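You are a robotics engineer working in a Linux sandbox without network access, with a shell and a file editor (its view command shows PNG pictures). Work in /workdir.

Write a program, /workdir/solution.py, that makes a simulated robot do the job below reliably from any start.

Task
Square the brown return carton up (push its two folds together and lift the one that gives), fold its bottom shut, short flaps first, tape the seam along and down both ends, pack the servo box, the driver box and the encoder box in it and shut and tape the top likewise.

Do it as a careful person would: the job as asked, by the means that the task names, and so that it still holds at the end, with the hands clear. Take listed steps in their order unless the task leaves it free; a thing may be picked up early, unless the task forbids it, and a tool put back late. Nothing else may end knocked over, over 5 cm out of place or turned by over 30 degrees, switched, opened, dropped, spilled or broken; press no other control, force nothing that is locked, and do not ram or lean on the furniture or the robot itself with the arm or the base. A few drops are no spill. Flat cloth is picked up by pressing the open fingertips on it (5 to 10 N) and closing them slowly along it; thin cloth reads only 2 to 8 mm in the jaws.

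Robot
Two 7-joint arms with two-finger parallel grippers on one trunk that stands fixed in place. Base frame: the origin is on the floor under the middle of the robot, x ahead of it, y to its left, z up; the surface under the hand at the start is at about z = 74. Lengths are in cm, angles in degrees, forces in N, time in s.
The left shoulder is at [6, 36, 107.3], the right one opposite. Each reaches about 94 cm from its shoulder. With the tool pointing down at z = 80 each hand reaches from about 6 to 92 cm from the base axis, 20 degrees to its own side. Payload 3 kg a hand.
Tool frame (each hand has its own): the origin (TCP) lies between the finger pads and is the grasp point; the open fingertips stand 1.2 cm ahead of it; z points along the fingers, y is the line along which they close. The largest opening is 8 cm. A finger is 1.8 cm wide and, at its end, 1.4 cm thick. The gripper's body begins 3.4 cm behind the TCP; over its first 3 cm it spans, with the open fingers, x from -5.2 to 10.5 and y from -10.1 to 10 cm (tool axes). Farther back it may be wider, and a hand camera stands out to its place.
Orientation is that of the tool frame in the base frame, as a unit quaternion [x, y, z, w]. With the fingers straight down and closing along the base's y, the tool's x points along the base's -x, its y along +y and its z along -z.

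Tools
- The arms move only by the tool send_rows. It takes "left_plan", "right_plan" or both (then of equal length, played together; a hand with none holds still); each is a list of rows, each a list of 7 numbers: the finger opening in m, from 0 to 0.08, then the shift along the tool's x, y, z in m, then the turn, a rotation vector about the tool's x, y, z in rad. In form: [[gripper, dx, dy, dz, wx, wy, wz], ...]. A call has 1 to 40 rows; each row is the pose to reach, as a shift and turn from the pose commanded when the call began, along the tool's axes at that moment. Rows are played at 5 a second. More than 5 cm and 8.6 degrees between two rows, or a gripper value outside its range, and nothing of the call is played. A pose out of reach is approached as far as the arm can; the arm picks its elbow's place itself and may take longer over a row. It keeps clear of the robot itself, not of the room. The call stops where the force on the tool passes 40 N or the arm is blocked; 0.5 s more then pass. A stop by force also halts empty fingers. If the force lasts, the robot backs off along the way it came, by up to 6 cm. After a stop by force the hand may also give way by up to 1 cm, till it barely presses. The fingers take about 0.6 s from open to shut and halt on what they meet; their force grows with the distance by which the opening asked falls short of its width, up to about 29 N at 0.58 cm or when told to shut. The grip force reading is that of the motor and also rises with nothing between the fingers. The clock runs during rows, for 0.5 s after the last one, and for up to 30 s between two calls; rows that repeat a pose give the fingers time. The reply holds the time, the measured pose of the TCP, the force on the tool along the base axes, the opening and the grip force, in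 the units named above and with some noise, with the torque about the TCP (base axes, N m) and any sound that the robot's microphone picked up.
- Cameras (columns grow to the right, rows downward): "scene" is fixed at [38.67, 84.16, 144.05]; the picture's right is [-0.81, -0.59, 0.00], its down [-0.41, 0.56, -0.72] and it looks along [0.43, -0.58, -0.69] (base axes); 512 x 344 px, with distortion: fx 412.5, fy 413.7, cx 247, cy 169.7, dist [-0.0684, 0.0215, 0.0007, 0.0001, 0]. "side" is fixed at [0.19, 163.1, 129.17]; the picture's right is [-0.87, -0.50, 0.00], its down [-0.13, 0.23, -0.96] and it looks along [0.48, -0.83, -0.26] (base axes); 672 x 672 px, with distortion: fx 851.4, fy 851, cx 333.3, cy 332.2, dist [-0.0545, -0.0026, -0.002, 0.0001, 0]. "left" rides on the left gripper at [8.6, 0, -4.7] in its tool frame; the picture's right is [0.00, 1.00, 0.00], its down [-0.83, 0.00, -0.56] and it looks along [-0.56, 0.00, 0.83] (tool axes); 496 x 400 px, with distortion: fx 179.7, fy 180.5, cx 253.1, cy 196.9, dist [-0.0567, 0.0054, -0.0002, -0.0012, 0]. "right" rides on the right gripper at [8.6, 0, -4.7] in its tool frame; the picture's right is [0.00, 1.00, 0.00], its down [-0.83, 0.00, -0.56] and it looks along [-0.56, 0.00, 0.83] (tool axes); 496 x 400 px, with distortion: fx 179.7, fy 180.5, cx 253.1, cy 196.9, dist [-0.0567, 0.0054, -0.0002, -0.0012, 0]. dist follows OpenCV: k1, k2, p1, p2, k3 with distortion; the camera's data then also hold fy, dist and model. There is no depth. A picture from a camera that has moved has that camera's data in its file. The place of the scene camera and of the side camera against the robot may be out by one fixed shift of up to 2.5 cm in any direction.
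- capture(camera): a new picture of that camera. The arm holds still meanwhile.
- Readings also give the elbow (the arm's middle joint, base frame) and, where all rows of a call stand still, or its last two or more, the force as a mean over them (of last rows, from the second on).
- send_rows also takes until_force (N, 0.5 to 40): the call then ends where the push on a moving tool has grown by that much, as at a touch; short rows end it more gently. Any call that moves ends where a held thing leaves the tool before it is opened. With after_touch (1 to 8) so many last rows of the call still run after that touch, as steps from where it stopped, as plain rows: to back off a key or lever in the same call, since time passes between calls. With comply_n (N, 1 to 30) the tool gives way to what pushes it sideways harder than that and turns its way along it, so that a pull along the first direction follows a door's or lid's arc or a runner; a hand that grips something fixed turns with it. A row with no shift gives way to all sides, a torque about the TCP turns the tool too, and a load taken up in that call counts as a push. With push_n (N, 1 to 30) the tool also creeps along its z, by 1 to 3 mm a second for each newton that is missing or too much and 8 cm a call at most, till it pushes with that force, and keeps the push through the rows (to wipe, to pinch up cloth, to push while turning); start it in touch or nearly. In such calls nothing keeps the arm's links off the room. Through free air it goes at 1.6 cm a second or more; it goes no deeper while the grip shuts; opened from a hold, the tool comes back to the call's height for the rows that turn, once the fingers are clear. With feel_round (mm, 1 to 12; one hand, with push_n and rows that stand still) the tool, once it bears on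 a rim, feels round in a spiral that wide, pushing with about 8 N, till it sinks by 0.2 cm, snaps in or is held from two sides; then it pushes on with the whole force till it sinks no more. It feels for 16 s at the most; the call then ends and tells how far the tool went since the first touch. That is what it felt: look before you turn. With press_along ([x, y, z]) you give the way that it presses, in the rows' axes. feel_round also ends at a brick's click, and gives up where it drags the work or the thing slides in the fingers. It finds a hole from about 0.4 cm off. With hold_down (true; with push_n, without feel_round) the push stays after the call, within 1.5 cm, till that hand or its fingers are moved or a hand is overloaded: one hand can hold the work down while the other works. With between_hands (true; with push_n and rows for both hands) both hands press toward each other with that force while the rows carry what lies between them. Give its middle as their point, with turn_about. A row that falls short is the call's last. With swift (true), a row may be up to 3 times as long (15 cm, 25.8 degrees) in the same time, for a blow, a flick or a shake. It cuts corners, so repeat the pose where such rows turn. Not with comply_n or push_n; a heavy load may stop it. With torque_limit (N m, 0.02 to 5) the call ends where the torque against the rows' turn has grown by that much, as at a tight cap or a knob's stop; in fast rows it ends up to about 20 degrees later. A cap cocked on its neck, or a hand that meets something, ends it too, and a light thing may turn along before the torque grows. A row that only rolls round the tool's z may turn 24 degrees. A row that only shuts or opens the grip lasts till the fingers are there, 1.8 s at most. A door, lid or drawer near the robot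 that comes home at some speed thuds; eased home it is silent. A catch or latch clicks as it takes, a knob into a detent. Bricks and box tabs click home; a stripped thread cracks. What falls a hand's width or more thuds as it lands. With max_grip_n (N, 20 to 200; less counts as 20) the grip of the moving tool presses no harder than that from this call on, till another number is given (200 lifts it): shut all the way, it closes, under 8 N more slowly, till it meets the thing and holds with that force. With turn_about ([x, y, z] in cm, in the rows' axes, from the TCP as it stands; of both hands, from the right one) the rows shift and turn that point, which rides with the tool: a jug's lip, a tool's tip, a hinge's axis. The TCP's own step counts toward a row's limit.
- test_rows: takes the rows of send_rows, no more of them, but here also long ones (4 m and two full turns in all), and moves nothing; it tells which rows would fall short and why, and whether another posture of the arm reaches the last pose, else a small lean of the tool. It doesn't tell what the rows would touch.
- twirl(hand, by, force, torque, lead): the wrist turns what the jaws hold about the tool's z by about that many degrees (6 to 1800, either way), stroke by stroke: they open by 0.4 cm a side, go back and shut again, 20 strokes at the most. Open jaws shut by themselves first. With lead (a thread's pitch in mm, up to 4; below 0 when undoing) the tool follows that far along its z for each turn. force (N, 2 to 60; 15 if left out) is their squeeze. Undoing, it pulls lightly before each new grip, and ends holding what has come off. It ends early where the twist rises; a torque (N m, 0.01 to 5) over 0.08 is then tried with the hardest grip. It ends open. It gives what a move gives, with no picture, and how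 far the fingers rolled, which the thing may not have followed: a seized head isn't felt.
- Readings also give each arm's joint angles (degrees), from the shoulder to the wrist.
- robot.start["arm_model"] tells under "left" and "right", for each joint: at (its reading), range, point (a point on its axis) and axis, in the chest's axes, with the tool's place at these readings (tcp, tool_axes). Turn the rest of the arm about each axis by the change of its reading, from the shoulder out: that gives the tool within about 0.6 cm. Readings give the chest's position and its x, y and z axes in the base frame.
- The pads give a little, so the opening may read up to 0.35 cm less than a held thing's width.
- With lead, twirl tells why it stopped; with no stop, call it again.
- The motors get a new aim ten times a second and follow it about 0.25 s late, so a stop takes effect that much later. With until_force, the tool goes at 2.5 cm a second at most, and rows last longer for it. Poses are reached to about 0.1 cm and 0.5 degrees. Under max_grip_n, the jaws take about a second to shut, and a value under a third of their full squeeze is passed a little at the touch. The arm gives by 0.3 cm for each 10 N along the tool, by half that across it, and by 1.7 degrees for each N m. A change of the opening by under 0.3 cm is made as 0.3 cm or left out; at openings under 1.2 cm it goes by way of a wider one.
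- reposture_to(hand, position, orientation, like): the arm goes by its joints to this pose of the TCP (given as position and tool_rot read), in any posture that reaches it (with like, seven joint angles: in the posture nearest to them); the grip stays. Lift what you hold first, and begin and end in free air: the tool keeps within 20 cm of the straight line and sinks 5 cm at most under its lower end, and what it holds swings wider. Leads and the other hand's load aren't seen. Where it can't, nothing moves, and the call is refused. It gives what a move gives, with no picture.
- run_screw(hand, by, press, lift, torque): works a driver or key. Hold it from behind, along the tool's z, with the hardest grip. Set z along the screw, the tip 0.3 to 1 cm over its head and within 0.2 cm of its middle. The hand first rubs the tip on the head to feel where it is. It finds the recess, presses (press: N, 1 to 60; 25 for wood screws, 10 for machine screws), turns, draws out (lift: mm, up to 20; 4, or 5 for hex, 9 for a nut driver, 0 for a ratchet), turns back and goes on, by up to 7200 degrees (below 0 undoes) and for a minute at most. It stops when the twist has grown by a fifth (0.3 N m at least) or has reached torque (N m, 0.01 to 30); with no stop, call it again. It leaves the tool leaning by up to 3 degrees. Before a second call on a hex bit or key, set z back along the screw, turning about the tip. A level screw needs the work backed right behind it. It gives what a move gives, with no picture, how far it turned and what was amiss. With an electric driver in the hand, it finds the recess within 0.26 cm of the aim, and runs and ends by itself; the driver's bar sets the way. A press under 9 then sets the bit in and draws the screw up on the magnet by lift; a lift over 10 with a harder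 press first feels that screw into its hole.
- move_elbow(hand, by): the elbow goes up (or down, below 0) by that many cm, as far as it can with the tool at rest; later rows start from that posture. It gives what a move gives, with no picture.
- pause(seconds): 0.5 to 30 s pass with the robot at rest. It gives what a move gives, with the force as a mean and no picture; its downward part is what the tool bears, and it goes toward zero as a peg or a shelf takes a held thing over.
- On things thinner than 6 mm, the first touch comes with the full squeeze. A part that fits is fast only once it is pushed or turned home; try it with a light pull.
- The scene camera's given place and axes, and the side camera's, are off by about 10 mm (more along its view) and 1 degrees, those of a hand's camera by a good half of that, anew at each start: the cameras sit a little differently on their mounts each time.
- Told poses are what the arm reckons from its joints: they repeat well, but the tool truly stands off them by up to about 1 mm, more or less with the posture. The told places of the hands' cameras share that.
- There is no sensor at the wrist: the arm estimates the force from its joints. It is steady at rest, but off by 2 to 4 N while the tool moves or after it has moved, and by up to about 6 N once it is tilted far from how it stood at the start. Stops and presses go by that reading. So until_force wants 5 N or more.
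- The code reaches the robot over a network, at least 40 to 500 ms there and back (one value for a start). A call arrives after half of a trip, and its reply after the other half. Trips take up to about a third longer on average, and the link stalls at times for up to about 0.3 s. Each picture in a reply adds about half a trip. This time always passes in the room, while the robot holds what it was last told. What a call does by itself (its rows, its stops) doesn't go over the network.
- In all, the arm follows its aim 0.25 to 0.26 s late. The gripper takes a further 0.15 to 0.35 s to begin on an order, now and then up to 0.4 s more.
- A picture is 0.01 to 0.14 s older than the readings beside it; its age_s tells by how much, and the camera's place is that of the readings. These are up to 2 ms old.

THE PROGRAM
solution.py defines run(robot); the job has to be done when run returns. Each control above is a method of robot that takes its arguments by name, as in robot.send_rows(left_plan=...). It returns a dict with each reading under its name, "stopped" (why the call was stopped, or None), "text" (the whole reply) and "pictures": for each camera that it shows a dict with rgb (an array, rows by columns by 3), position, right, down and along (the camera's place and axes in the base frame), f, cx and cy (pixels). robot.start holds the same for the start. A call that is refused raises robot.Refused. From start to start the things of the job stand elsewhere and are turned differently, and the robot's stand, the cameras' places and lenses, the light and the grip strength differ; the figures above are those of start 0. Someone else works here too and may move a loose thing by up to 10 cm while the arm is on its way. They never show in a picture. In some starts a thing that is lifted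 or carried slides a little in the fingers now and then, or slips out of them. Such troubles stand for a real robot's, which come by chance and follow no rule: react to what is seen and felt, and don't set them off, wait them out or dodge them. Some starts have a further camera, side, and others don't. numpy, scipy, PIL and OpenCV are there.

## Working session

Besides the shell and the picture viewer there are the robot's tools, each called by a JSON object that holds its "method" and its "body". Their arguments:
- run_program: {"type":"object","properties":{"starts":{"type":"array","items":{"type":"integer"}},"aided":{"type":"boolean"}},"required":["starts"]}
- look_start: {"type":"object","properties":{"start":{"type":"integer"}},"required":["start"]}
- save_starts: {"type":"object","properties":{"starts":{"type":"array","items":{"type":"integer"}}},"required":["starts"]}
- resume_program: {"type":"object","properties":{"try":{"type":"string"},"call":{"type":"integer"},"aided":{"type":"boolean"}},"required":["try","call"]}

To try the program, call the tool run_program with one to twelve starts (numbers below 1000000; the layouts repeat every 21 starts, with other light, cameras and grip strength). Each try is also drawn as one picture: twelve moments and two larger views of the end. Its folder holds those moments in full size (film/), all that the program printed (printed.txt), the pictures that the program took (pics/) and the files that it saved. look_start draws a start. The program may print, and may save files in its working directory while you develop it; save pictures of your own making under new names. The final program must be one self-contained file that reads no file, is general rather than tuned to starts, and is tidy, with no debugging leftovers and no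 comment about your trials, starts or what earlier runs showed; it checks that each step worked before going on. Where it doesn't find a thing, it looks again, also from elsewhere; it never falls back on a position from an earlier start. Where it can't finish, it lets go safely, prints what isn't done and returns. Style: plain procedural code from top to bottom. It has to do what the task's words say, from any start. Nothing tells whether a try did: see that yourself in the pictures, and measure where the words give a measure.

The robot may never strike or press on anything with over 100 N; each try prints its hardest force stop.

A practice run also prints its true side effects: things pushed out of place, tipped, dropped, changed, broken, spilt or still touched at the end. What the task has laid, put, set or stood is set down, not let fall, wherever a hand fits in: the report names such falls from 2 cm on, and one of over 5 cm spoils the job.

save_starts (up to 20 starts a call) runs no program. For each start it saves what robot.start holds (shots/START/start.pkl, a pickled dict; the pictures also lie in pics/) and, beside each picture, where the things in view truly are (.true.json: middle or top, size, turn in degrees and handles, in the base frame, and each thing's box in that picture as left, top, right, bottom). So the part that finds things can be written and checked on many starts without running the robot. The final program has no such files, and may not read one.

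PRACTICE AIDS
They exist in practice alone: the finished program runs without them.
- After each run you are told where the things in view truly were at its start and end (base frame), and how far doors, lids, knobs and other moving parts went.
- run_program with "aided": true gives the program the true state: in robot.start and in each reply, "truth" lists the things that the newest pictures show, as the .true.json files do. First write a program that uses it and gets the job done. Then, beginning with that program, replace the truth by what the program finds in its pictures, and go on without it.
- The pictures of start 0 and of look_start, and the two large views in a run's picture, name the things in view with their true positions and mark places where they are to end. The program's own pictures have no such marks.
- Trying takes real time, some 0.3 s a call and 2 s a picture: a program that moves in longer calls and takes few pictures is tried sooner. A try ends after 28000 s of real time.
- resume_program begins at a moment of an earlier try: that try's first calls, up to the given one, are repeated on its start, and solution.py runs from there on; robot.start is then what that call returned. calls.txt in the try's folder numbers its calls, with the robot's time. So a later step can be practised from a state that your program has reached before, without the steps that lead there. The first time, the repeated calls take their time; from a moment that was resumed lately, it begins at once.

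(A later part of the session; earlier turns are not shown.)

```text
start 1003: the program ran to its end; ended at 683 s after 488 calls; force stops 0; side effects: none; picture: runs/099_start1003/film.png
truly, at the start (base frame, cm): brown return carton middle [75.6, 30.0, 74.2], turned -121.0 degrees; servo box middle [69.3, 50.1, 76.1], turned -92.0 degrees; brown return carton inside top [72.2, 32.0, 81.3], turned -121.0 degrees; driver box middle [85.1, 48.6, 75.5], turned -164.0 degrees; encoder box middle [64.6, -15.6, 75.7], turned -53.0 degrees; brown return carton right wall middle [66.7, 15.5, 74.4], turned to 2.0 degrees (shut 90.0, open 0.0); red tape gun middle [76.6, 0.0, 76.9], turned 2.0 degrees; brown return carton right bottom flap middle [60.1, 19.5, 74.4], turned to -0.0 degrees (shut 90.0, open 0.0); brown return carton left bottom flap middle [70.5, 36.6, 74.8], turned to 0.0 degrees (shut 90.0, open 0.0); brown return carton front bottom flap middle [68.6, 34.2, 74.2], turned to 0.0 degrees (shut 90.0, open 0.0); brown return carton back wall middle [68.3, 18.0, 75.1], turned to 178.0 degrees (shut 90.0, open 0.0); brown return carton back bottom flap middle [61.3, 22.3, 75.1], turned to 0.0 degrees (shut 90.0, open 0.0); brown return carton back top flap middle [75.2, 13.8, 75.1], turned to 0.0 degrees (shut 90.0, open 0.0)
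truly, at the end (base frame, cm): brown return carton middle [75.6, 30.0, 74.2], turned -121.0 degrees; servo box middle [62.3, 58.0, 76.1], turned 0.0 degrees; brown return carton inside top [72.2, 32.0, 81.3], turned -121.0 degrees; driver box middle [85.1, 48.6, 75.5], turned -164.0 degrees; encoder box middle [64.6, -15.6, 75.7], turned -53.0 degrees; brown return carton left bottom flap middle [70.5, 36.6, 74.8], turned to 0.0 degrees (shut 90.0, open 0.0); brown return carton front bottom flap middle [68.6, 34.2, 74.2], turned to 0.0 degrees (shut 90.0, open 0.0); brown return carton left wall middle [77.1, 32.5, 74.8], turned to 2.0 degrees (shut 90.0, open 0.0); brown return carton back bottom flap middle [61.3, 22.3, 75.1], turned to 0.0 degrees (shut 90.0, open 0.0); brown return carton right bottom flap middle [60.1, 19.5, 74.4], turned to -0.0 degrees (shut 90.0, open 0.0); brown return carton back wall middle [68.3, 18.0, 75.1], turned to 178.0 degrees (shut 90.0, open 0.0); red tape gun middle [76.6, 0.0, 76.9], turned 2.0 degrees; brown return carton left top flap middle [83.7, 28.5, 74.8], turned to 0.0 degrees (shut 90.0, open 0.0); brown return carton right wall middle [66.7, 15.5, 74.4], turned to 2.0 degrees (shut 90.0, open 0.0); brown return carton front top flap middle [82.5, 25.7, 74.2], turned to 0.0 degrees (shut 90.0, open 0.0)
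truly, parts that move: brown return carton right wall turns from 90 (shut) to 0 (open) degrees: 2 at the start, 2 to 2 on the way, 2 at the end; brown return carton right bottom flap turns from 90 (shut) to 0 (open) degrees: -0 at the start, -0 to -0 on the way, -0 at the end; brown return carton left bottom flap turns from 90 (shut) to 0 (open) degrees: 0 at the start, 0 to 0 on the way, 0 at the end; brown return carton front bottom flap turns from 90 (shut) to 0 (open) degrees: 0 at the start, 0 to 0 on the way, 0 at the end; brown return carton back wall turns from 90 (shut) to 0 (open) degrees: 178 at the start, 178 to 178 on the way, 178 at the end; brown return carton back bottom flap turns from 90 (shut) to 0 (open) degrees: 0 at the start, 0 to 0 on the way, 0 at the end; brown return carton back top flap turns from 90 (shut) to 0 (open) degrees: 0 at the start, 0 to 0 on the way, 0 at the end; brown return carton left wall turns from 90 (shut) to 0 (open) degrees: 2 at the start, 2 to 2 on the way, 2 at the end
While moving the encoder box aside: the encoder box was not found
While moving the encoder box aside: the encoder box was not found
While moving the encoder box aside: the encoder box was not found
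While moving the encoder box aside: the encoder box was not found
While moving the encoder box aside: the encoder box was not found
Not done: moving the encoder box aside; laying the tape gun ready; squaring the carton up; standing it bottom up; folding its bottom shut; taping its bottom; laying it on its wall; standing it upright; opening its top; packing the servo box; packing the driver box; packing the encoder box; folding its top shut; taping its top

start 1004: the program ran to its end; ended at 1218 s after 471 calls; force stops 0; side effects: none; picture: runs/099_start1004/film.png
truly, at the start (base frame, cm): servo box middle [61.6, 70.7, 76.1], turned 102.0 degrees; brown return carton inside top [67.1, 39.9, 81.3], turned -112.0 degrees; driver box middle [83.4, 67.5, 75.5], turned 32.0 degrees; encoder box middle [63.0, -22.4, 75.7], turned -22.0 degrees; red tape gun middle [74.4, 5.4, 76.9], turned 3.0 degrees; brown return carton right wall middle [64.5, 22.6, 74.4], turned to 2.0 degrees (shut 90.0, open 0.0); brown return carton right bottom flap middle [57.3, 25.5, 74.4], turned to -0.0 degrees (shut 90.0, open 0.0); brown return carton right top flap middle [71.7, 19.7, 74.4], turned to -0.0 degrees (shut 90.0, open 0.0); brown return carton back wall middle [65.6, 25.4, 75.1], turned to 178.0 degrees (shut 90.0, open 0.0); brown return carton back bottom flap middle [58.1, 28.4, 75.1], turned to 0.0 degrees (shut 90.0, open 0.0); brown return carton back top flap middle [73.2, 22.4, 75.1], turned to 0.0 degrees (shut 90.0, open 0.0)
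truly, at the end (base frame, cm): brown return carton middle [70.8, 27.1, 78.7], turned -92.0 degrees; servo box middle [64.3, 33.8, 76.8], turned 178.0 degrees; brown return carton inside top [63.6, 27.4, 74.8], turned -92.0 degrees; driver box middle [63.6, 21.4, 76.2], turned -3.0 degrees; encoder box middle [64.0, 26.8, 76.1], turned 178.0 degrees; brown return carton left top flap middle [63.8, 34.0, 82.9], turned to 90.0 degrees (shut 90.0, open 0.0); brown return carton left wall middle [64.0, 37.6, 78.7], turned to 90.2 degrees (shut 90.0, open 0.0); brown return carton back top flap middle [60.0, 27.6, 83.3], turned to 90.3 degrees (shut 90.0, open 0.0); brown return carton front top flap middle [67.2, 27.3, 83.3], turned to 90.3 degrees (shut 90.0, open 0.0); brown return carton back wall middle [56.4, 27.7, 78.7], turned to 89.8 degrees (shut 90.0, open 0.0); brown return carton left bottom flap middle [63.8, 34.0, 74.5], turned to 89.7 degrees (shut 90.0, open 0.0); brown return carton right top flap middle [63.4, 20.8, 82.9], turned to 90.0 degrees (shut 90.0, open 0.0); brown return carton back bottom flap middle [60.0, 27.6, 74.2], turned to 90.0 degrees (shut 90.0, open 0.0); brown return carton right wall middle [63.2, 17.3, 78.7], turned to 90.2 degrees (shut 90.0, open 0.0); brown return carton right bottom flap middle [63.4, 20.8, 74.5], turned to 89.7 degrees (shut 90.0, open 0.0)
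truly, parts that move: brown return carton right wall turns from 90 (shut) to 0 (open) degrees: 2 at the start, 2 to 131.8 on the way, 90.2 at the end; brown return carton right bottom flap turns from 90 (shut) to 0 (open) degrees: -0 at the start, -0 to 158.5 on the way, 89.7 at the end; brown return carton right top flap turns from 90 (shut) to 0 (open) degrees: -0 at the start, -138.6 to 125.8 on the way, 90 at the end; brown return carton back wall turns from 90 (shut) to 0 (open) degrees: 178 at the start, 48.2 to 178 on the way, 89.8 at the end; brown return carton back bottom flap turns from 90 (shut) to 0 (open) degrees: 0 at the start, 0 to 90.7 on the way, 90 at the end; brown return carton back top flap turns from 90 (shut) to 0 (open) degrees: 0 at the start, -101.7 to 90.3 on the way, 90.3 at the end; brown return carton left bottom flap turns from 90 (shut) to 0 (open) degrees: 0 at the start, 0 to 159 on the way, 89.7 at the end; brown return carton front bottom flap turns from 90 (shut) to 0 (open) degrees: 0 at the start, 0 to 90.7 on the way, 90 at the end
While packing the servo box: stopped in row 21 (left hand): the held thing left the tool; the commanded pose is now the measured one
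The carton is packed and taped.

start 1005: the program ran to its end; ended at 1283 s after 512 calls; force stops 0; side effects: none; picture: runs/099_start1005/film.png
truly, at the start (base frame, cm): brown return carton middle [72.3, 36.0, 74.2], turned -90.0 degrees; servo box middle [71.1, 73.2, 76.1], turned -125.0 degrees; brown return carton inside top [68.3, 36.0, 81.3], turned -90.0 degrees; driver box middle [70.1, 57.4, 75.5], turned 20.0 degrees; encoder box middle [64.6, -15.7, 75.7], turned -48.0 degrees; brown return carton right bottom flap middle [64.5, 19.0, 74.4], turned to -0.0 degrees (shut 90.0, open 0.0); red tape gun middle [75.2, 2.4, 76.9], turned 2.0 degrees; brown return carton back bottom flap middle [64.2, 22.0, 75.1], turned to 0.0 degrees (shut 90.0, open 0.0); brown return carton left bottom flap middle [64.5, 39.0, 74.8], turned to 0.0 degrees (shut 90.0, open 0.0); brown return carton back wall middle [72.3, 22.0, 75.1], turned to 178.0 degrees (shut 90.0, open 0.0); brown return carton front bottom flap middle [64.2, 36.0, 74.2], turned to 0.0 degrees (shut 90.0, open 0.0); brown return carton back top flap middle [80.4, 22.0, 75.1], turned to 0.0 degrees (shut 90.0, open 0.0); brown return carton left wall middle [72.3, 39.0, 74.8], turned to 2.0 degrees (shut 90.0, open 0.0)
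truly, at the end (base frame, cm): brown return carton middle [70.8, 23.7, 78.7], turned -93.0 degrees; servo box middle [64.5, 30.7, 76.8], turned 174.0 degrees; brown return carton inside top [63.6, 24.1, 74.8], turned -93.0 degrees; driver box middle [63.7, 18.5, 76.2], turned 175.0 degrees; encoder box middle [64.0, 23.7, 76.2], turned -3.0 degrees; brown return carton left top flap middle [63.8, 30.9, 82.9], turned to 90.0 degrees (shut 90.0, open 0.0); brown return carton left wall middle [64.1, 34.5, 78.7], turned to 91.7 degrees (shut 90.0, open 0.0); brown return carton back top flap middle [60.0, 24.7, 83.3], turned to 90.3 degrees (shut 90.0, open 0.0); brown return carton front top flap middle [67.2, 23.9, 83.3], turned to 90.3 degrees (shut 90.0, open 0.0); brown return carton back wall middle [56.5, 24.9, 78.7], turned to 88.2 degrees (shut 90.0, open 0.0); brown return carton left bottom flap middle [63.8, 30.9, 74.5], turned to 89.7 degrees (shut 90.0, open 0.0); brown return carton right top flap middle [63.4, 17.7, 82.9], turned to 90.0 degrees (shut 90.0, open 0.0); brown return carton back bottom flap middle [60.0, 24.7, 74.2], turned to 90.0 degrees (shut 90.0, open 0.0); brown return carton front bottom flap middle [67.2, 23.9, 74.2], turned to 90.0 degrees (shut 90.0, open 0.0); brown return carton right wall middle [63.1, 14.2, 78.7], turned to 91.8 degrees (shut 90.0, open 0.0); brown return carton right bottom flap middle [63.4, 17.7, 74.5], turned to 89.7 degrees (shut 90.0, open 0.0)
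truly, parts that move: brown return carton right bottom flap turns from 90 (shut) to 0 (open) degrees: -0 at the start, -0 to 154.7 on the way, 89.7 at the end; brown return carton back bottom flap turns from 90 (shut) to 0 (open) degrees: 0 at the start, 0 to 90.5 on the way, 90 at the end; brown return carton left bottom flap turns from 90 (shut) to 0 (open) degrees: 0 at the start, 0 to 159 on the way, 89.7 at the end; brown return carton back wall turns from 90 (shut) to 0 (open) degrees: 178 at the start, 45 to 178 on the way, 88.2 at the end; brown return carton front bottom flap turns from 90 (shut) to 0 (open) degrees: 0 at the start, 0 to 90.5 on the way, 90 at the end; brown return carton back top flap turns from 90 (shut) to 0 (open) degrees: 0 at the start, -101.9 to 90.3 on the way, 90.3 at the end; brown return carton left wall turns from 90 (shut) to 0 (open) degrees: 2 at the start, 2 to 135 on the way, 91.7 at the end; brown return carton left top flap turns from 90 (shut) to 0 (open) degrees: 0 at the start, -135.1 to 122.9 on the way, 90 at the end
While laying the tape gun ready: the tape gun has been moved
While laying the tape gun ready: the tape gun has been moved
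While taping its bottom: stopped in row 6 (right hand): the held thing left the tool; the commanded pose is now the measured one
While taping its bottom: the tape gun has been moved
While taping its bottom: the tape gun has been moved
While taping its bottom: the tape gun has been moved
While packing the servo box: the servo box has been moved
The carton is packed and taped.

start 1006: the program ran to its end; ended at 1132 s after 449 calls; force stops 0; side effects: none; picture: runs/099_start1006/film.png
truly, at the start (base frame, cm): brown return carton middle [65.7, 34.4, 74.2], turned -72.0 degrees; servo box middle [61.9, 66.1, 76.1], turned -133.0 degrees; brown return carton inside top [62.0, 33.1, 81.3], turned -72.0 degrees; driver box middle [83.2, 45.7, 75.5], turned -131.0 degrees; encoder box middle [65.7, -16.8, 75.7], turned 45.0 degrees; red tape gun middle [71.7, 1.5, 76.9], turned -1.0 degrees; brown return carton back bottom flap middle [62.3, 18.6, 75.1], turned to 0.0 degrees (shut 90.0, open 0.0); brown return carton left bottom flap middle [57.4, 34.8, 74.8], turned to 0.0 degrees (shut 90.0, open 0.0); brown return carton left wall middle [64.8, 37.2, 74.8], turned to 2.0 degrees (shut 90.0, open 0.0); brown return carton front bottom flap middle [58.0, 31.9, 74.2], turned to 0.0 degrees (shut 90.0, open 0.0); brown return carton back wall middle [70.1, 21.1, 75.1], turned to 178.0 degrees (shut 90.0, open 0.0); brown return carton left top flap middle [72.1, 39.6, 74.8], turned to 0.0 degrees (shut 90.0, open 0.0); brown return carton front top flap middle [73.4, 36.9, 74.2], turned to 0.0 degrees (shut 90.0, open 0.0); brown return carton back top flap middle [77.8, 23.6, 75.1], turned to 0.0 degrees (shut 90.0, open 0.0)
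truly, at the end (base frame, cm): brown return carton middle [70.5, 23.2, 78.7], turned -94.0 degrees; servo box middle [64.3, 30.1, 76.8], turned 176.0 degrees; brown return carton inside top [63.4, 23.7, 74.8], turned -94.0 degrees; driver box middle [63.5, 17.8, 76.2], turned 176.0 degrees; encoder box middle [63.8, 23.0, 76.0], turned 177.0 degrees; brown return carton left top flap middle [63.8, 30.2, 82.9], turned to 90.0 degrees (shut 90.0, open 0.0); brown return carton left wall middle [64.0, 33.8, 78.7], turned to 89.3 degrees (shut 90.0, open 0.0); brown return carton back top flap middle [59.8, 23.8, 83.3], turned to 90.3 degrees (shut 90.0, open 0.0); brown return carton front top flap middle [67.0, 23.5, 83.3], turned to 90.3 degrees (shut 90.0, open 0.0); brown return carton back wall middle [56.2, 24.0, 78.7], turned to 90.7 degrees (shut 90.0, open 0.0); brown return carton left bottom flap middle [63.8, 30.2, 74.5], turned to 89.7 degrees (shut 90.0, open 0.0); brown return carton right top flap middle [62.9, 17.0, 82.9], turned to 90.0 degrees (shut 90.0, open 0.0); brown return carton back bottom flap middle [59.8, 23.8, 74.2], turned to 90.0 degrees (shut 90.0, open 0.0); brown return carton front bottom flap middle [67.0, 23.5, 74.2], turned to 90.0 degrees (shut 90.0, open 0.0); brown return carton right wall middle [62.7, 13.4, 78.7], turned to 89.3 degrees (shut 90.0, open 0.0); red tape gun middle [71.9, 1.5, 76.9], turned -1.0 degrees
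truly, parts that move: brown return carton back bottom flap turns from 90 (shut) to 0 (open) degrees: 0 at the start, 0 to 90.2 on the way, 90 at the end; brown return carton left bottom flap turns from 90 (shut) to 0 (open) degrees: 0 at the start, 0 to 165.8 on the way, 89.7 at the end; brown return carton left wall turns from 90 (shut) to 0 (open) degrees: 2 at the start, 2 to 131 on the way, 89.3 at the end; brown return carton front bottom flap turns from 90 (shut) to 0 (open) degrees: 0 at the start, 0 to 90.4 on the way, 90 at the end; brown return carton back wall turns from 90 (shut) to 0 (open) degrees: 178 at the start, 49 to 178 on the way, 90.7 at the end; brown return carton left top flap turns from 90 (shut) to 0 (open) degrees: 0 at the start, -137.6 to 123 on the way, 90 at the end; brown return carton front top flap turns from 90 (shut) to 0 (open) degrees: 0 at the start, -96.2 to 90.3 on the way, 90.3 at the end; brown return carton back top flap turns from 90 (shut) to 0 (open) degrees: 0 at the start, -105.9 to 90.3 on the way, 90.3 at the end
While folding its bottom shut: the short flaps did not stay in
The carton is packed and taped.

start 1007: the program ran to its end; ended at 1227 s after 473 calls; force stops 0; side effects: none; picture: runs/099_start1007/film.png
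truly, at the start (base frame, cm): brown return carton middle [76.1, 34.1, 74.2], turned 141.0 degrees; servo box middle [76.7, 67.7, 76.1], turned 133.0 degrees; brown return carton inside top [78.6, 37.2, 81.3], turned 141.0 degrees; driver box middle [62.9, 64.1, 75.5], turned -41.0 degrees; encoder box middle [61.5, -13.4, 75.7], turned -143.0 degrees; brown return carton right top flap middle [58.0, 38.8, 74.4], turned to -0.0 degrees (shut 90.0, open 0.0); brown return carton back top flap middle [60.1, 36.6, 75.1], turned to 0.0 degrees (shut 90.0, open 0.0); brown return carton right wall middle [62.9, 44.9, 74.4], turned to 2.0 degrees (shut 90.0, open 0.0); brown return carton back wall middle [65.2, 42.9, 75.1], turned to 178.0 degrees (shut 90.0, open 0.0); brown return carton right bottom flap middle [67.8, 50.9, 74.4], turned to -0.0 degrees (shut 90.0, open 0.0)
truly, at the end (base frame, cm): brown return carton middle [70.6, 29.0, 78.7], turned -92.0 degrees; servo box middle [64.1, 35.6, 76.8], turned 178.0 degrees; brown return carton inside top [63.4, 29.3, 74.8], turned -92.0 degrees; driver box middle [63.9, 23.1, 76.2], turned 177.0 degrees; encoder box middle [64.0, 28.6, 76.1], turned -2.0 degrees; brown return carton left top flap middle [63.6, 35.9, 82.9], turned to 90.0 degrees (shut 90.0, open 0.0); brown return carton back top flap middle [59.8, 29.4, 83.3], turned to 90.3 degrees (shut 90.0, open 0.0); brown return carton left wall middle [63.8, 39.4, 78.7], turned to 89.8 degrees (shut 90.0, open 0.0); brown return carton front top flap middle [67.0, 29.1, 83.3], turned to 90.2 degrees (shut 90.0, open 0.0); brown return carton back wall middle [56.2, 29.5, 78.7], turned to 90.2 degrees (shut 90.0, open 0.0); brown return carton right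 top flap middle [63.2, 22.6, 82.9], turned to 90.0 degrees (shut 90.0, open 0.0); brown return carton left bottom flap middle [63.6, 35.9, 74.5], turned to 89.7 degrees (shut 90.0, open 0.0); brown return carton back bottom flap middle [59.8, 29.4, 74.2], turned to 90.0 degrees (shut 90.0, open 0.0); brown return carton front bottom flap middle [67.0, 29.1, 74.2], turned to 90.0 degrees (shut 90.0, open 0.0); brown return carton right wall middle [63.0, 19.1, 78.7], turned to 89.8 degrees (shut 90.0, open 0.0)
truly, parts that move: brown return carton right top flap turns from 90 (shut) to 0 (open) degrees: -0 at the start, -136.5 to 129.2 on the way, 90 at the end; brown return carton back top flap turns from 90 (shut) to 0 (open) degrees: 0 at the start, -104 to 90.4 on the way, 90.3 at the end; brown return carton right wall turns from 90 (shut) to 0 (open) degrees: 2 at the start, 2 to 130.7 on the way, 89.8 at the end; brown return carton back wall turns from 90 (shut) to 0 (open) degrees: 178 at the start, 49.3 to 178 on the way, 90.2 at the end; brown return carton right bottom flap turns from 90 (shut) to 0 (open) degrees: -0 at the start, -0 to 160 on the way, 89.7 at the end; brown return carton back bottom flap turns from 90 (shut) to 0 (open) degrees: 0 at the start, 0 to 90.5 on the way, 90 at the end; brown return carton front top flap turns from 90 (shut) to 0 (open) degrees: 0 at the start, -98.2 to 90.2 on the way, 90.2 at the end; brown return carton left wall turns from 90 (shut) to 0 (open) degrees: 2 at the start, 2 to 130.7 on the way, 89.8 at the end
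While taping its bottom: stopped in row 6 (right hand): the held thing left the tool; the commanded pose is now the measured one
While packing the encoder box: the encoder box has been moved
The carton is packed and taped.

start 1008: the program ran to its end; ended at 1248 s after 447 calls; force stops 0; side effects: none; picture: runs/099_start1008/film.png
truly, at the start (base frame, cm): brown return carton middle [72.8, 29.0, 74.2], turned -94.0 degrees; servo box middle [73.6, 58.6, 76.1], turned 101.0 degrees; brown return carton inside top [68.8, 29.3, 81.3], turned -94.0 degrees; driver box middle [85.3, 44.8, 75.5], turned 25.0 degrees; encoder box middle [78.9, -17.8, 75.7], turned -143.0 degrees; brown return carton left bottom flap middle [65.3, 32.6, 74.8], turned to 0.0 degrees (shut 90.0, open 0.0); brown return carton front bottom flap middle [64.7, 29.6, 74.2], turned to 0.0 degrees (shut 90.0, open 0.0); brown return carton right bottom flap middle [63.8, 12.6, 74.4], turned to -0.0 degrees (shut 90.0, open 0.0); brown return carton back bottom flap middle [63.7, 15.7, 75.1], turned to 0.0 degrees (shut 90.0, open 0.0); brown return carton left wall middle [73.0, 32.0, 74.8], turned to 2.0 degrees (shut 90.0, open 0.0); brown return carton back wall middle [71.8, 15.1, 75.1], turned to 178.0 degrees (shut 90.0, open 0.0)
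truly, at the end (base frame, cm): brown return carton middle [75.5, 20.8, 78.7], turned -92.0 degrees; servo box middle [68.9, 27.5, 76.8], turned -1.0 degrees; brown return carton inside top [68.4, 21.1, 74.8], turned -92.0 degrees; driver box middle [69.0, 14.8, 76.2], turned -1.0 degrees; encoder box middle [69.1, 20.4, 76.0], turned -2.0 degrees; brown return carton left top flap middle [68.6, 27.7, 82.9], turned to 90.0 degrees (shut 90.0, open 0.0); brown return carton left wall middle [68.7, 31.2, 78.7], turned to 89.6 degrees (shut 90.0, open 0.0); brown return carton back top flap middle [64.7, 21.1, 83.3], turned to 90.3 degrees (shut 90.0, open 0.0); brown return carton front top flap middle [72.0, 21.0, 83.3], turned to 90.3 degrees (shut 90.0, open 0.0); brown return carton back wall middle [61.2, 21.3, 78.7], turned to 90.4 degrees (shut 90.0, open 0.0); brown return carton left bottom flap middle [68.6, 27.7, 74.5], turned to 89.7 degrees (shut 90.0, open 0.0); brown return carton right top flap middle [68.1, 14.4, 82.9], turned to 90.0 degrees (shut 90.0, open 0.0); brown return carton back bottom flap middle [64.7, 21.1, 74.2], turned to 90.0 degrees (shut 90.0, open 0.0); brown return carton front bottom flap middle [72.0, 21.0, 74.2], turned to 90.0 degrees (shut 90.0, open 0.0)
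truly, parts that move: brown return carton left bottom flap turns from 90 (shut) to 0 (open) degrees: 0 at the start, 0 to 159.1 on the way, 89.7 at the end; brown return carton front bottom flap turns from 90 (shut) to 0 (open) degrees: 0 at the start, 0 to 90 on the way, 90 at the end; brown return carton right bottom flap turns from 90 (shut) to 0 (open) degrees: -0 at the start, -0 to 154.1 on the way, 89.7 at the end; brown return carton back bottom flap turns from 90 (shut) to 0 (open) degrees: 0 at the start, 0 to 90 on the way, 90 at the end; brown return carton left wall turns from 90 (shut) to 0 (open) degrees: 2 at the start, 2 to 132.1 on the way, 89.6 at the end; brown return carton back wall turns from 90 (shut) to 0 (open) degrees: 178 at the start, 47.9 to 178 on the way, 90.4 at the end; brown return carton left top flap turns from 90 (shut) to 0 (open) degrees: 0 at the start, -134.6 to 123.2 on the way, 90 at the end; brown return carton front top flap turns from 90 (shut) to 0 (open) degrees: 0 at the start, -102.2 to 90.3 on the way, 90.3 at the end
The carton is packed and taped.

start 1009: the program ran to its end; ended at 1091 s after 450 calls; force stops 0; side effects: none; picture: runs/099_start1009/film.png
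truly, at the start (base frame, cm): brown return carton middle [70.4, 29.5, 74.2], turned -63.0 degrees; servo box middle [86.6, 49.8, 76.1], turned -163.0 degrees; brown return carton inside top [66.8, 27.7, 81.3], turned -63.0 degrees; driver box middle [71.5, 61.8, 75.5], turned -99.0 degrees; encoder box middle [79.6, -26.6, 75.7], turned -167.0 degrees; red tape gun middle [78.5, -5.7, 76.9], turned -2.0 degrees; brown return carton right bottom flap middle [71.2, 10.8, 74.4], turned to -0.0 degrees (shut 90.0, open 0.0); brown return carton back bottom flap middle [69.5, 13.3, 75.1], turned to 0.0 degrees (shut 90.0, open 0.0); brown return carton right wall middle [78.1, 14.3, 74.4], turned to 2.0 degrees (shut 90.0, open 0.0); brown return carton back wall middle [76.7, 17.0, 75.1], turned to 178.0 degrees (shut 90.0, open 0.0); brown return carton left bottom flap middle [62.1, 28.6, 74.8], turned to 0.0 degrees (shut 90.0, open 0.0); brown return carton front bottom flap middle [63.1, 25.8, 74.2], turned to 0.0 degrees (shut 90.0, open 0.0); brown return carton left wall middle [69.0, 32.2, 74.8], turned to 2.0 degrees (shut 90.0, open 0.0); brown return carton back top flap middle [84.0, 20.7, 75.1], turned to 0.0 degrees (shut 90.0, open 0.0); brown return carton left top flap middle [75.9, 35.7, 74.8], turned to 0.0 degrees (shut 90.0, open 0.0)
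truly, at the end (base frame, cm): brown return carton middle [75.5, 17.3, 78.7], turned -92.0 degrees; servo box middle [68.9, 24.0, 76.8], turned 179.0 degrees; brown return carton inside top [68.3, 17.6, 74.8], turned -92.0 degrees; driver box middle [68.7, 11.5, 76.2], turned -180.0 degrees; encoder box middle [68.9, 17.1, 76.0], turned -3.0 degrees; brown return carton left top flap middle [68.5, 24.3, 82.9], turned to 90.0 degrees (shut 90.0, open 0.0); brown return carton left wall middle [68.6, 27.9, 78.7], turned to 90.8 degrees (shut 90.0, open 0.0); brown return carton back top flap middle [64.7, 17.9, 83.3], turned to 90.3 degrees (shut 90.0, open 0.0); brown return carton front top flap middle [71.9, 17.5, 83.3], turned to 90.3 degrees (shut 90.0, open 0.0); brown return carton back wall middle [61.1, 18.0, 78.7], turned to 89.2 degrees (shut 90.0, open 0.0); brown return carton left bottom flap middle [68.5, 24.3, 74.5], turned to 89.7 degrees (shut 90.0, open 0.0); red tape gun middle [78.9, -5.8, 76.9], turned -2.0 degrees; brown return carton back bottom flap middle [64.7, 17.9, 74.2], turned to 90.0 degrees (shut 90.0, open 0.0); brown return carton right top flap middle [68.1, 11.1, 82.9], turned to 90.0 degrees (shut 90.0, open 0.0); brown return carton right wall middle [67.9, 7.5, 78.7], turned to 90.8 degrees (shut 90.0, open 0.0); brown return carton front bottom flap middle [71.9, 17.5, 74.2], turned to 90.0 degrees (shut 90.0, open 0.0)
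truly, parts that move: brown return carton right bottom flap turns from 90 (shut) to 0 (open) degrees: -0 at the start, -0 to 158 on the way, 89.7 at the end; brown return carton back bottom flap turns from 90 (shut) to 0 (open) degrees: 0 at the start, 0 to 90 on the way, 90 at the end; brown return carton right wall turns from 90 (shut) to 0 (open) degrees: 2 at the start, 2 to 134.4 on the way, 90.8 at the end; brown return carton back wall turns from 90 (shut) to 0 (open) degrees: 178 at the start, 45.6 to 178 on the way, 89.2 at the end; brown return carton left bottom flap turns from 90 (shut) to 0 (open) degrees: 0 at the start, 0 to 157 on the way, 89.7 at the end; brown return carton front bottom flap turns from 90 (shut) to 0 (open) degrees: 0 at the start, 0 to 90 on the way, 90 at the end; brown return carton left wall turns from 90 (shut) to 0 (open) degrees: 2 at the start, 2 to 134.4 on the way, 90.8 at the end; brown return carton back top flap turns from 90 (shut) to 0 (open) degrees: 0 at the start, -106.2 to 90.3 on the way, 90.3 at the end
The carton is packed and taped.

start 1010: the program ran to its end; ended at 1174 s after 451 calls; force stops 0; side effects: none; picture: runs/099_start1010/film.png
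truly, at the start (base frame, cm): brown return carton middle [74.2, 39.1, 74.2], turned -84.0 degrees; servo box middle [74.1, 72.5, 76.1], turned 40.0 degrees; brown return carton inside top [70.3, 38.7, 81.3], turned -84.0 degrees; driver box middle [78.6, 60.9, 75.5], turned -18.0 degrees; encoder box middle [62.2, -16.1, 75.7], turned 139.0 degrees; brown return carton left bottom flap middle [66.2, 41.3, 74.8], turned to 0.0 degrees (shut 90.0, open 0.0); brown return carton front bottom flap middle [66.1, 38.2, 74.2], turned to 0.0 degrees (shut 90.0, open 0.0); brown return carton right bottom flap middle [68.3, 21.4, 74.4], turned to -0.0 degrees (shut 90.0, open 0.0); brown return carton back bottom flap middle [67.6, 24.3, 75.1], turned to 0.0 degrees (shut 90.0, open 0.0)
truly, at the end (base frame, cm): brown return carton middle [70.4, 24.3, 78.7], turned -92.0 degrees; servo box middle [63.8, 30.9, 76.8], turned -2.0 degrees; brown return carton inside top [63.3, 24.6, 74.8], turned -92.0 degrees; driver box middle [63.6, 18.4, 76.2], turned 177.0 degrees; encoder box middle [63.9, 23.9, 76.2], turned -2.0 degrees; brown return carton left top flap middle [63.5, 31.1, 82.9], turned to 90.0 degrees (shut 90.0, open 0.0); brown return carton left wall middle [63.6, 34.7, 78.7], turned to 89.4 degrees (shut 90.0, open 0.0); brown return carton back top flap middle [59.6, 24.6, 83.3], turned to 90.3 degrees (shut 90.0, open 0.0); brown return carton front top flap middle [66.9, 24.5, 83.3], turned to 90.3 degrees (shut 90.0, open 0.0); brown return carton back wall middle [56.1, 24.8, 78.7], turned to 90.6 degrees (shut 90.0, open 0.0); brown return carton left bottom flap middle [63.5, 31.1, 74.5], turned to 89.7 degrees (shut 90.0, open 0.0); brown return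 carton right top flap middle [63.0, 17.9, 82.9], turned to 90.0 degrees (shut 90.0, open 0.0); brown return carton back bottom flap middle [59.6, 24.6, 74.2], turned to 90.0 degrees (shut 90.0, open 0.0); brown return carton front bottom flap middle [66.9, 24.5, 74.2], turned to 90.0 degrees (shut 90.0, open 0.0); brown return carton right wall middle [62.8, 14.4, 78.7], turned to 89.4 degrees (shut 90.0, open 0.0); brown return carton right bottom flap middle [63.0, 17.9, 74.5], turned to 89.7 degrees (shut 90.0, open 0.0)
truly, parts that move: brown return carton left bottom flap turns from 90 (shut) to 0 (open) degrees: 0 at the start, 0 to 158.3 on the way, 89.7 at the end; brown return carton front bottom flap turns from 90 (shut) to 0 (open) degrees: 0 at the start, 0 to 90.6 on the way, 90 at the end; brown return carton right bottom flap turns from 90 (shut) to 0 (open) degrees: -0 at the start, -0 to 154.3 on the way, 89.7 at the end; brown return carton back bottom flap turns from 90 (shut) to 0 (open) degrees: 0 at the start, 0 to 90.6 on the way, 90 at the end; brown return carton left wall turns from 90 (shut) to 0 (open) degrees: 2 at the start, 2 to 131.7 on the way, 89.4 at the end; brown return carton left top flap turns from 90 (shut) to 0 (open) degrees: 0 at the start, -136.5 to 122.9 on the way, 90 at the end; brown return carton front top flap turns from 90 (shut) to 0 (open) degrees: 0 at the start, -101.7 to 90.3 on the way, 90.3 at the end; brown return carton back wall turns from 90 (shut) to 0 (open) degrees: 178 at the start, 48.3 to 178 on the way, 90.6 at the end
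While packing the driver box: the driver box has been moved
The carton is packed and taped.

start 1011: the program ran to its end; ended at 1320 s after 571 calls; force stops 0; side effects: none; picture: runs/099_start1011/film.png
truly, at the start (base frame, cm): brown return carton middle [76.3, 31.4, 74.2], turned -100.0 degrees; servo box middle [84.7, 63.9, 76.1], turned -99.0 degrees; brown return carton inside top [72.4, 32.1, 81.3], turned -100.0 degrees; driver box middle [65.4, 50.8, 75.5], turned 36.0 degrees; encoder box middle [81.5, -23.2, 75.7], turned -162.0 degrees; brown return carton left bottom flap middle [69.2, 35.7, 74.8], turned to 0.0 degrees (shut 90.0, open 0.0); red tape gun middle [76.4, -4.1, 76.9], turned 18.0 degrees; brown return carton front bottom flap middle [68.3, 32.8, 74.2], turned to 0.0 degrees (shut 90.0, open 0.0); brown return carton right bottom flap middle [65.9, 15.9, 74.4], turned to -0.0 degrees (shut 90.0, open 0.0); brown return carton back bottom flap middle [66.0, 19.0, 75.1], turned to 0.0 degrees (shut 90.0, open 0.0); brown return carton left wall middle [76.8, 34.4, 74.8], turned to 2.0 degrees (shut 90.0, open 0.0); brown return carton back wall middle [74.0, 17.6, 75.1], turned to 178.0 degrees (shut 90.0, open 0.0); brown return carton back top flap middle [82.0, 16.3, 75.1], turned to 0.0 degrees (shut 90.0, open 0.0); brown return carton left top flap middle [84.5, 33.1, 74.8], turned to 0.0 degrees (shut 90.0, open 0.0)
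truly, at the end (base frame, cm): brown return carton middle [70.3, 18.0, 78.7], turned -91.0 degrees; servo box middle [63.3, 24.4, 76.8], turned -2.0 degrees; brown return carton inside top [63.2, 18.2, 74.8], turned -91.0 degrees; driver box middle [63.2, 12.1, 76.2], turned 180.0 degrees; encoder box middle [63.3, 17.4, 76.2], turned -1.0 degrees; brown return carton left top flap middle [63.3, 24.8, 82.9], turned to 90.0 degrees (shut 90.0, open 0.0); brown return carton left wall middle [63.4, 28.4, 78.7], turned to 90.1 degrees (shut 90.0, open 0.0); brown return carton back top flap middle [59.5, 18.3, 83.3], turned to 90.3 degrees (shut 90.0, open 0.0); brown return carton front top flap middle [66.8, 18.1, 83.3], turned to 90.3 degrees (shut 90.0, open 0.0); brown return carton left bottom flap middle [63.3, 24.8, 74.5], turned to 89.7 degrees (shut 90.0, open 0.0); brown return carton back wall middle [56.0, 18.4, 78.7], turned to 89.9 degrees (shut 90.0, open 0.0); brown return carton right top flap middle [63.0, 11.6, 82.9], turned to 90.0 degrees (shut 90.0, open 0.0); red tape gun middle [76.6, -3.8, 76.9], turned 19.0 degrees; brown return carton back bottom flap middle [59.5, 18.3, 74.2], turned to 90.0 degrees (shut 90.0, open 0.0); brown return carton right wall middle [62.9, 8.0, 78.7], turned to 90.1 degrees (shut 90.0, open 0.0); brown return carton front bottom flap middle [66.8, 18.1, 74.2], turned to 90.0 degrees (shut 90.0, open 0.0)
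truly, parts that move: brown return carton left bottom flap turns from 90 (shut) to 0 (open) degrees: 0 at the start, 0 to 163 on the way, 89.7 at the end; brown return carton front bottom flap turns from 90 (shut) to 0 (open) degrees: 0 at the start, 0 to 90.6 on the way, 90 at the end; brown return carton right bottom flap turns from 90 (shut) to 0 (open) degrees: -0 at the start, -0 to 154.5 on the way, 89.7 at the end; brown return carton back bottom flap turns from 90 (shut) to 0 (open) degrees: 0 at the start, 0 to 90.5 on the way, 90 at the end; brown return carton left wall turns from 90 (shut) to 0 (open) degrees: 2 at the start, 2 to 129.1 on the way, 90.1 at the end; brown return carton back wall turns from 90 (shut) to 0 (open) degrees: 178 at the start, 50.9 to 178 on the way, 89.9 at the end; brown return carton back top flap turns from 90 (shut) to 0 (open) degrees: 0 at the start, -100.6 to 90.3 on the way, 90.3 at the end; brown return carton left top flap turns from 90 (shut) to 0 (open) degrees: 0 at the start, -135.4 to 122.8 on the way, 90 at the end
While moving the driver box aside: stopped in row 5 (left hand): the held thing left the tool; the commanded pose is now the measured one
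While packing the servo box: the jaws missed the servo box
While packing the servo box: the servo box has been moved
While packing the driver box: stopped in row 7 (left hand): the held thing left the tool; the commanded pose is now the measured one
The carton is packed and taped.
```

```bash
cd /workdir; ls runs/099_start1003 runs/099_start1003/pics | head -60; ls runs/099_start1003/pics | wc -l; cat dev/vis.py; head -c 1500 runs/099_start1003/calls.txt; cmp solution.py dev/solution_v1.py
```

```text
runs/099_start1003:
calls.txt
film
film.png
pics
printed.txt
solution.py

runs/099_start1003/pics:
000_left.json
000_left.png
000_right.json
000_right.png
000_scene.json
000_scene.png
000_side.json
000_side.png
003_left.json
003_left.png
004_right.json
004_right.png
007_left.json
007_left.png
008_right.json
008_right.png
011_left.json
011_left.png
012_right.json
012_right.png
014_left.json
014_left.png
015_right.json
015_right.png
018_left.json
018_left.png
019_right.json
019_right.png
021_left.json
021_left.png
022_right.json
022_right.png
028_left.json
028_left.png
030_left.json
030_left.png
033_left.json
033_left.png
044_left.json
044_left.png
046_left.json
046_left.png
052_left.json
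052_left.png
053_right.json
053_right.png
056_left.json
056_left.png
057_right.json
057_right.png
059_left.json
522
import types, glob, pickle, time, sys, numpy as np, cv2, os
from scipy.spatial.transform import Rotation as Rot
S = types.ModuleType('S'); sys.modules['S']=S
exec(compile(''.join(open(f).read() for f in sorted(glob.glob('/workdir/src/*.py'))),'/workdir/view/all.py','exec'), S.__dict__)
open('/workdir/view/all.py','w').write(''.join(open(f).read() for f in sorted(glob.glob('/workdir/src/*.py'))))
np.set_printoptions(precision=2, suppress=True, linewidth=170)
vars(S.now).update(readings={}, heard=[], held={}, seen={}, edge=None, site=None, carton=None, broken_off=False, taped=set(), bare={}, packed={}, gun_home=None, fallen=set(), pose={}, opening={}, mount=dict(left=np.zeros(6), right=np.zeros(6)))
def load(f):
    d = pickle.load(open(f, 'rb')); h = d['cam']; p, R = d['pose'][h]
    S.now.readings[h + '_position'] = p; S.now.readings[h + '_tool_rot'] = Rot.from_matrix(R).as_quat()
    v = S.picture(h, d['pic']); v.truth = d['truth']; v.tag = d['tag']; v.file = f; v.pic = d['pic']; v.fresh = d['fresh']; return v
def looks(run, pat='*'): return [load(f) for f in sorted(glob.glob('%s/look_*_%s.pkl' % (run, pat)))]
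def calib(run):
    c = '/workdir/dev/mounts.pkl'; M = pickle.load(open(c, 'rb')) if os.path.exists(c) else {}
    k = run.split('start')[-1]
    if k not in M:
        for h in S.HANDS: S.calibrate(looks(run, 'survey_' + h)[:6])
        M[k] = dict(S.now.mount); pickle.dump(M, open(c, 'wb'))
    S.now.mount.update(M[k])
def draw(view, pts, sc=2, col=(0,255,255), im=None):
    if im is None: im = cv2.resize(np.clip(255*(np.maximum(view.rgb,0)/255)**0.75,0,255).astype(np.uint8), None, fx=sc, fy=sc, interpolation=cv2.INTER_CUBIC)
    for z in S.pixels(view, pts).ravel(): cv2.circle(im, (int(((z.real+.5)*sc-.5)*8), int(((z.imag+.5)*sc-.5)*8)), 6, col, -1, cv2.LINE_AA, 3)
    return im
def montage(f, ims, cols):
    ims = list(ims)
    while len(ims) % cols: ims.append(ims[0] * 0)
    cv2.imwrite(f, np.vstack([np.hstack(ims[i:i + cols]) for i in range(0, len(ims), cols)])[..., ::-1])
1 2.4 s send_rows
2 4.6 s send_rows
3 4.8 s capture
4 5.1 s capture
5 7.5 s send_rows
6 7.6 s capture
7 7.9 s capture
8 11.8 s send_rows
9 11.9 s capture
10 12.2 s capture
11 15.9 s send_rows
12 16.1 s capture
13 16.4 s capture
14 20.6 s send_rows
15 20.8 s capture
16 21.0 s capture
17 24.5 s send_rows
18 24.7 s capture
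19 25.0 s capture
20 27.7 s send_rows
21 29.7 s reposture_to
22 39.6 s send_rows
23 39.8 s capture
24 43.4 s send_rows
25 43.6 s capture
26 48.4 s send_rows
27 48.5 s capture
28 51.4 s send_rows
29 53.8 s send_rows
30 59.5 s send_rows
31 60.7 s send_rows
32 62.2 s send_rows
33 63.3 s send_rows
34 66.4 s send_rows
35 66.5 s capture
36 70.1 s send_rows
37 70.3 s capture
38 73.0 s send_rows
39 74.3 s send_rows
40 75.5 s send_rows
41 77.0 s send_rows
42 77.2 s capture
43 77.5 s capture
44 79.8 s send_rows
45 80.0 s capture
46 80.3 s capture
47 83.5 s send_rows
48 83.7 s capture
49 83.9 s capture
50 86.9 s send_rows
51 87.0 s capture
52 87.3 s capture
53 90.8 s send_rows
54 91.0 s capture
55 91.3 s capture
56 94.8 s send_rows
57 94.9 s capture
58 95.2 s capture
59 98.0 s send_rows
60 100.9 s reposture_to
61 102.5 s reposture_to
62 104.6 s send_rows
63 106.1 s send_rows
64 106.2 s capture
65 106.5 s capture
66 109.1 s send_rows
67 109.3 s capture
68 109.6 s capture
69 112.5 s send_rows
70 112.7 s capture
71 113.0 s capture
72 116.7 s send_rows
73 116.9 s capture
74 117.2 s capture
75 120.6 s send_rows
76 120.8 s capture
77 121.1 s capture
78 125.0 s send_rows
79 125
```

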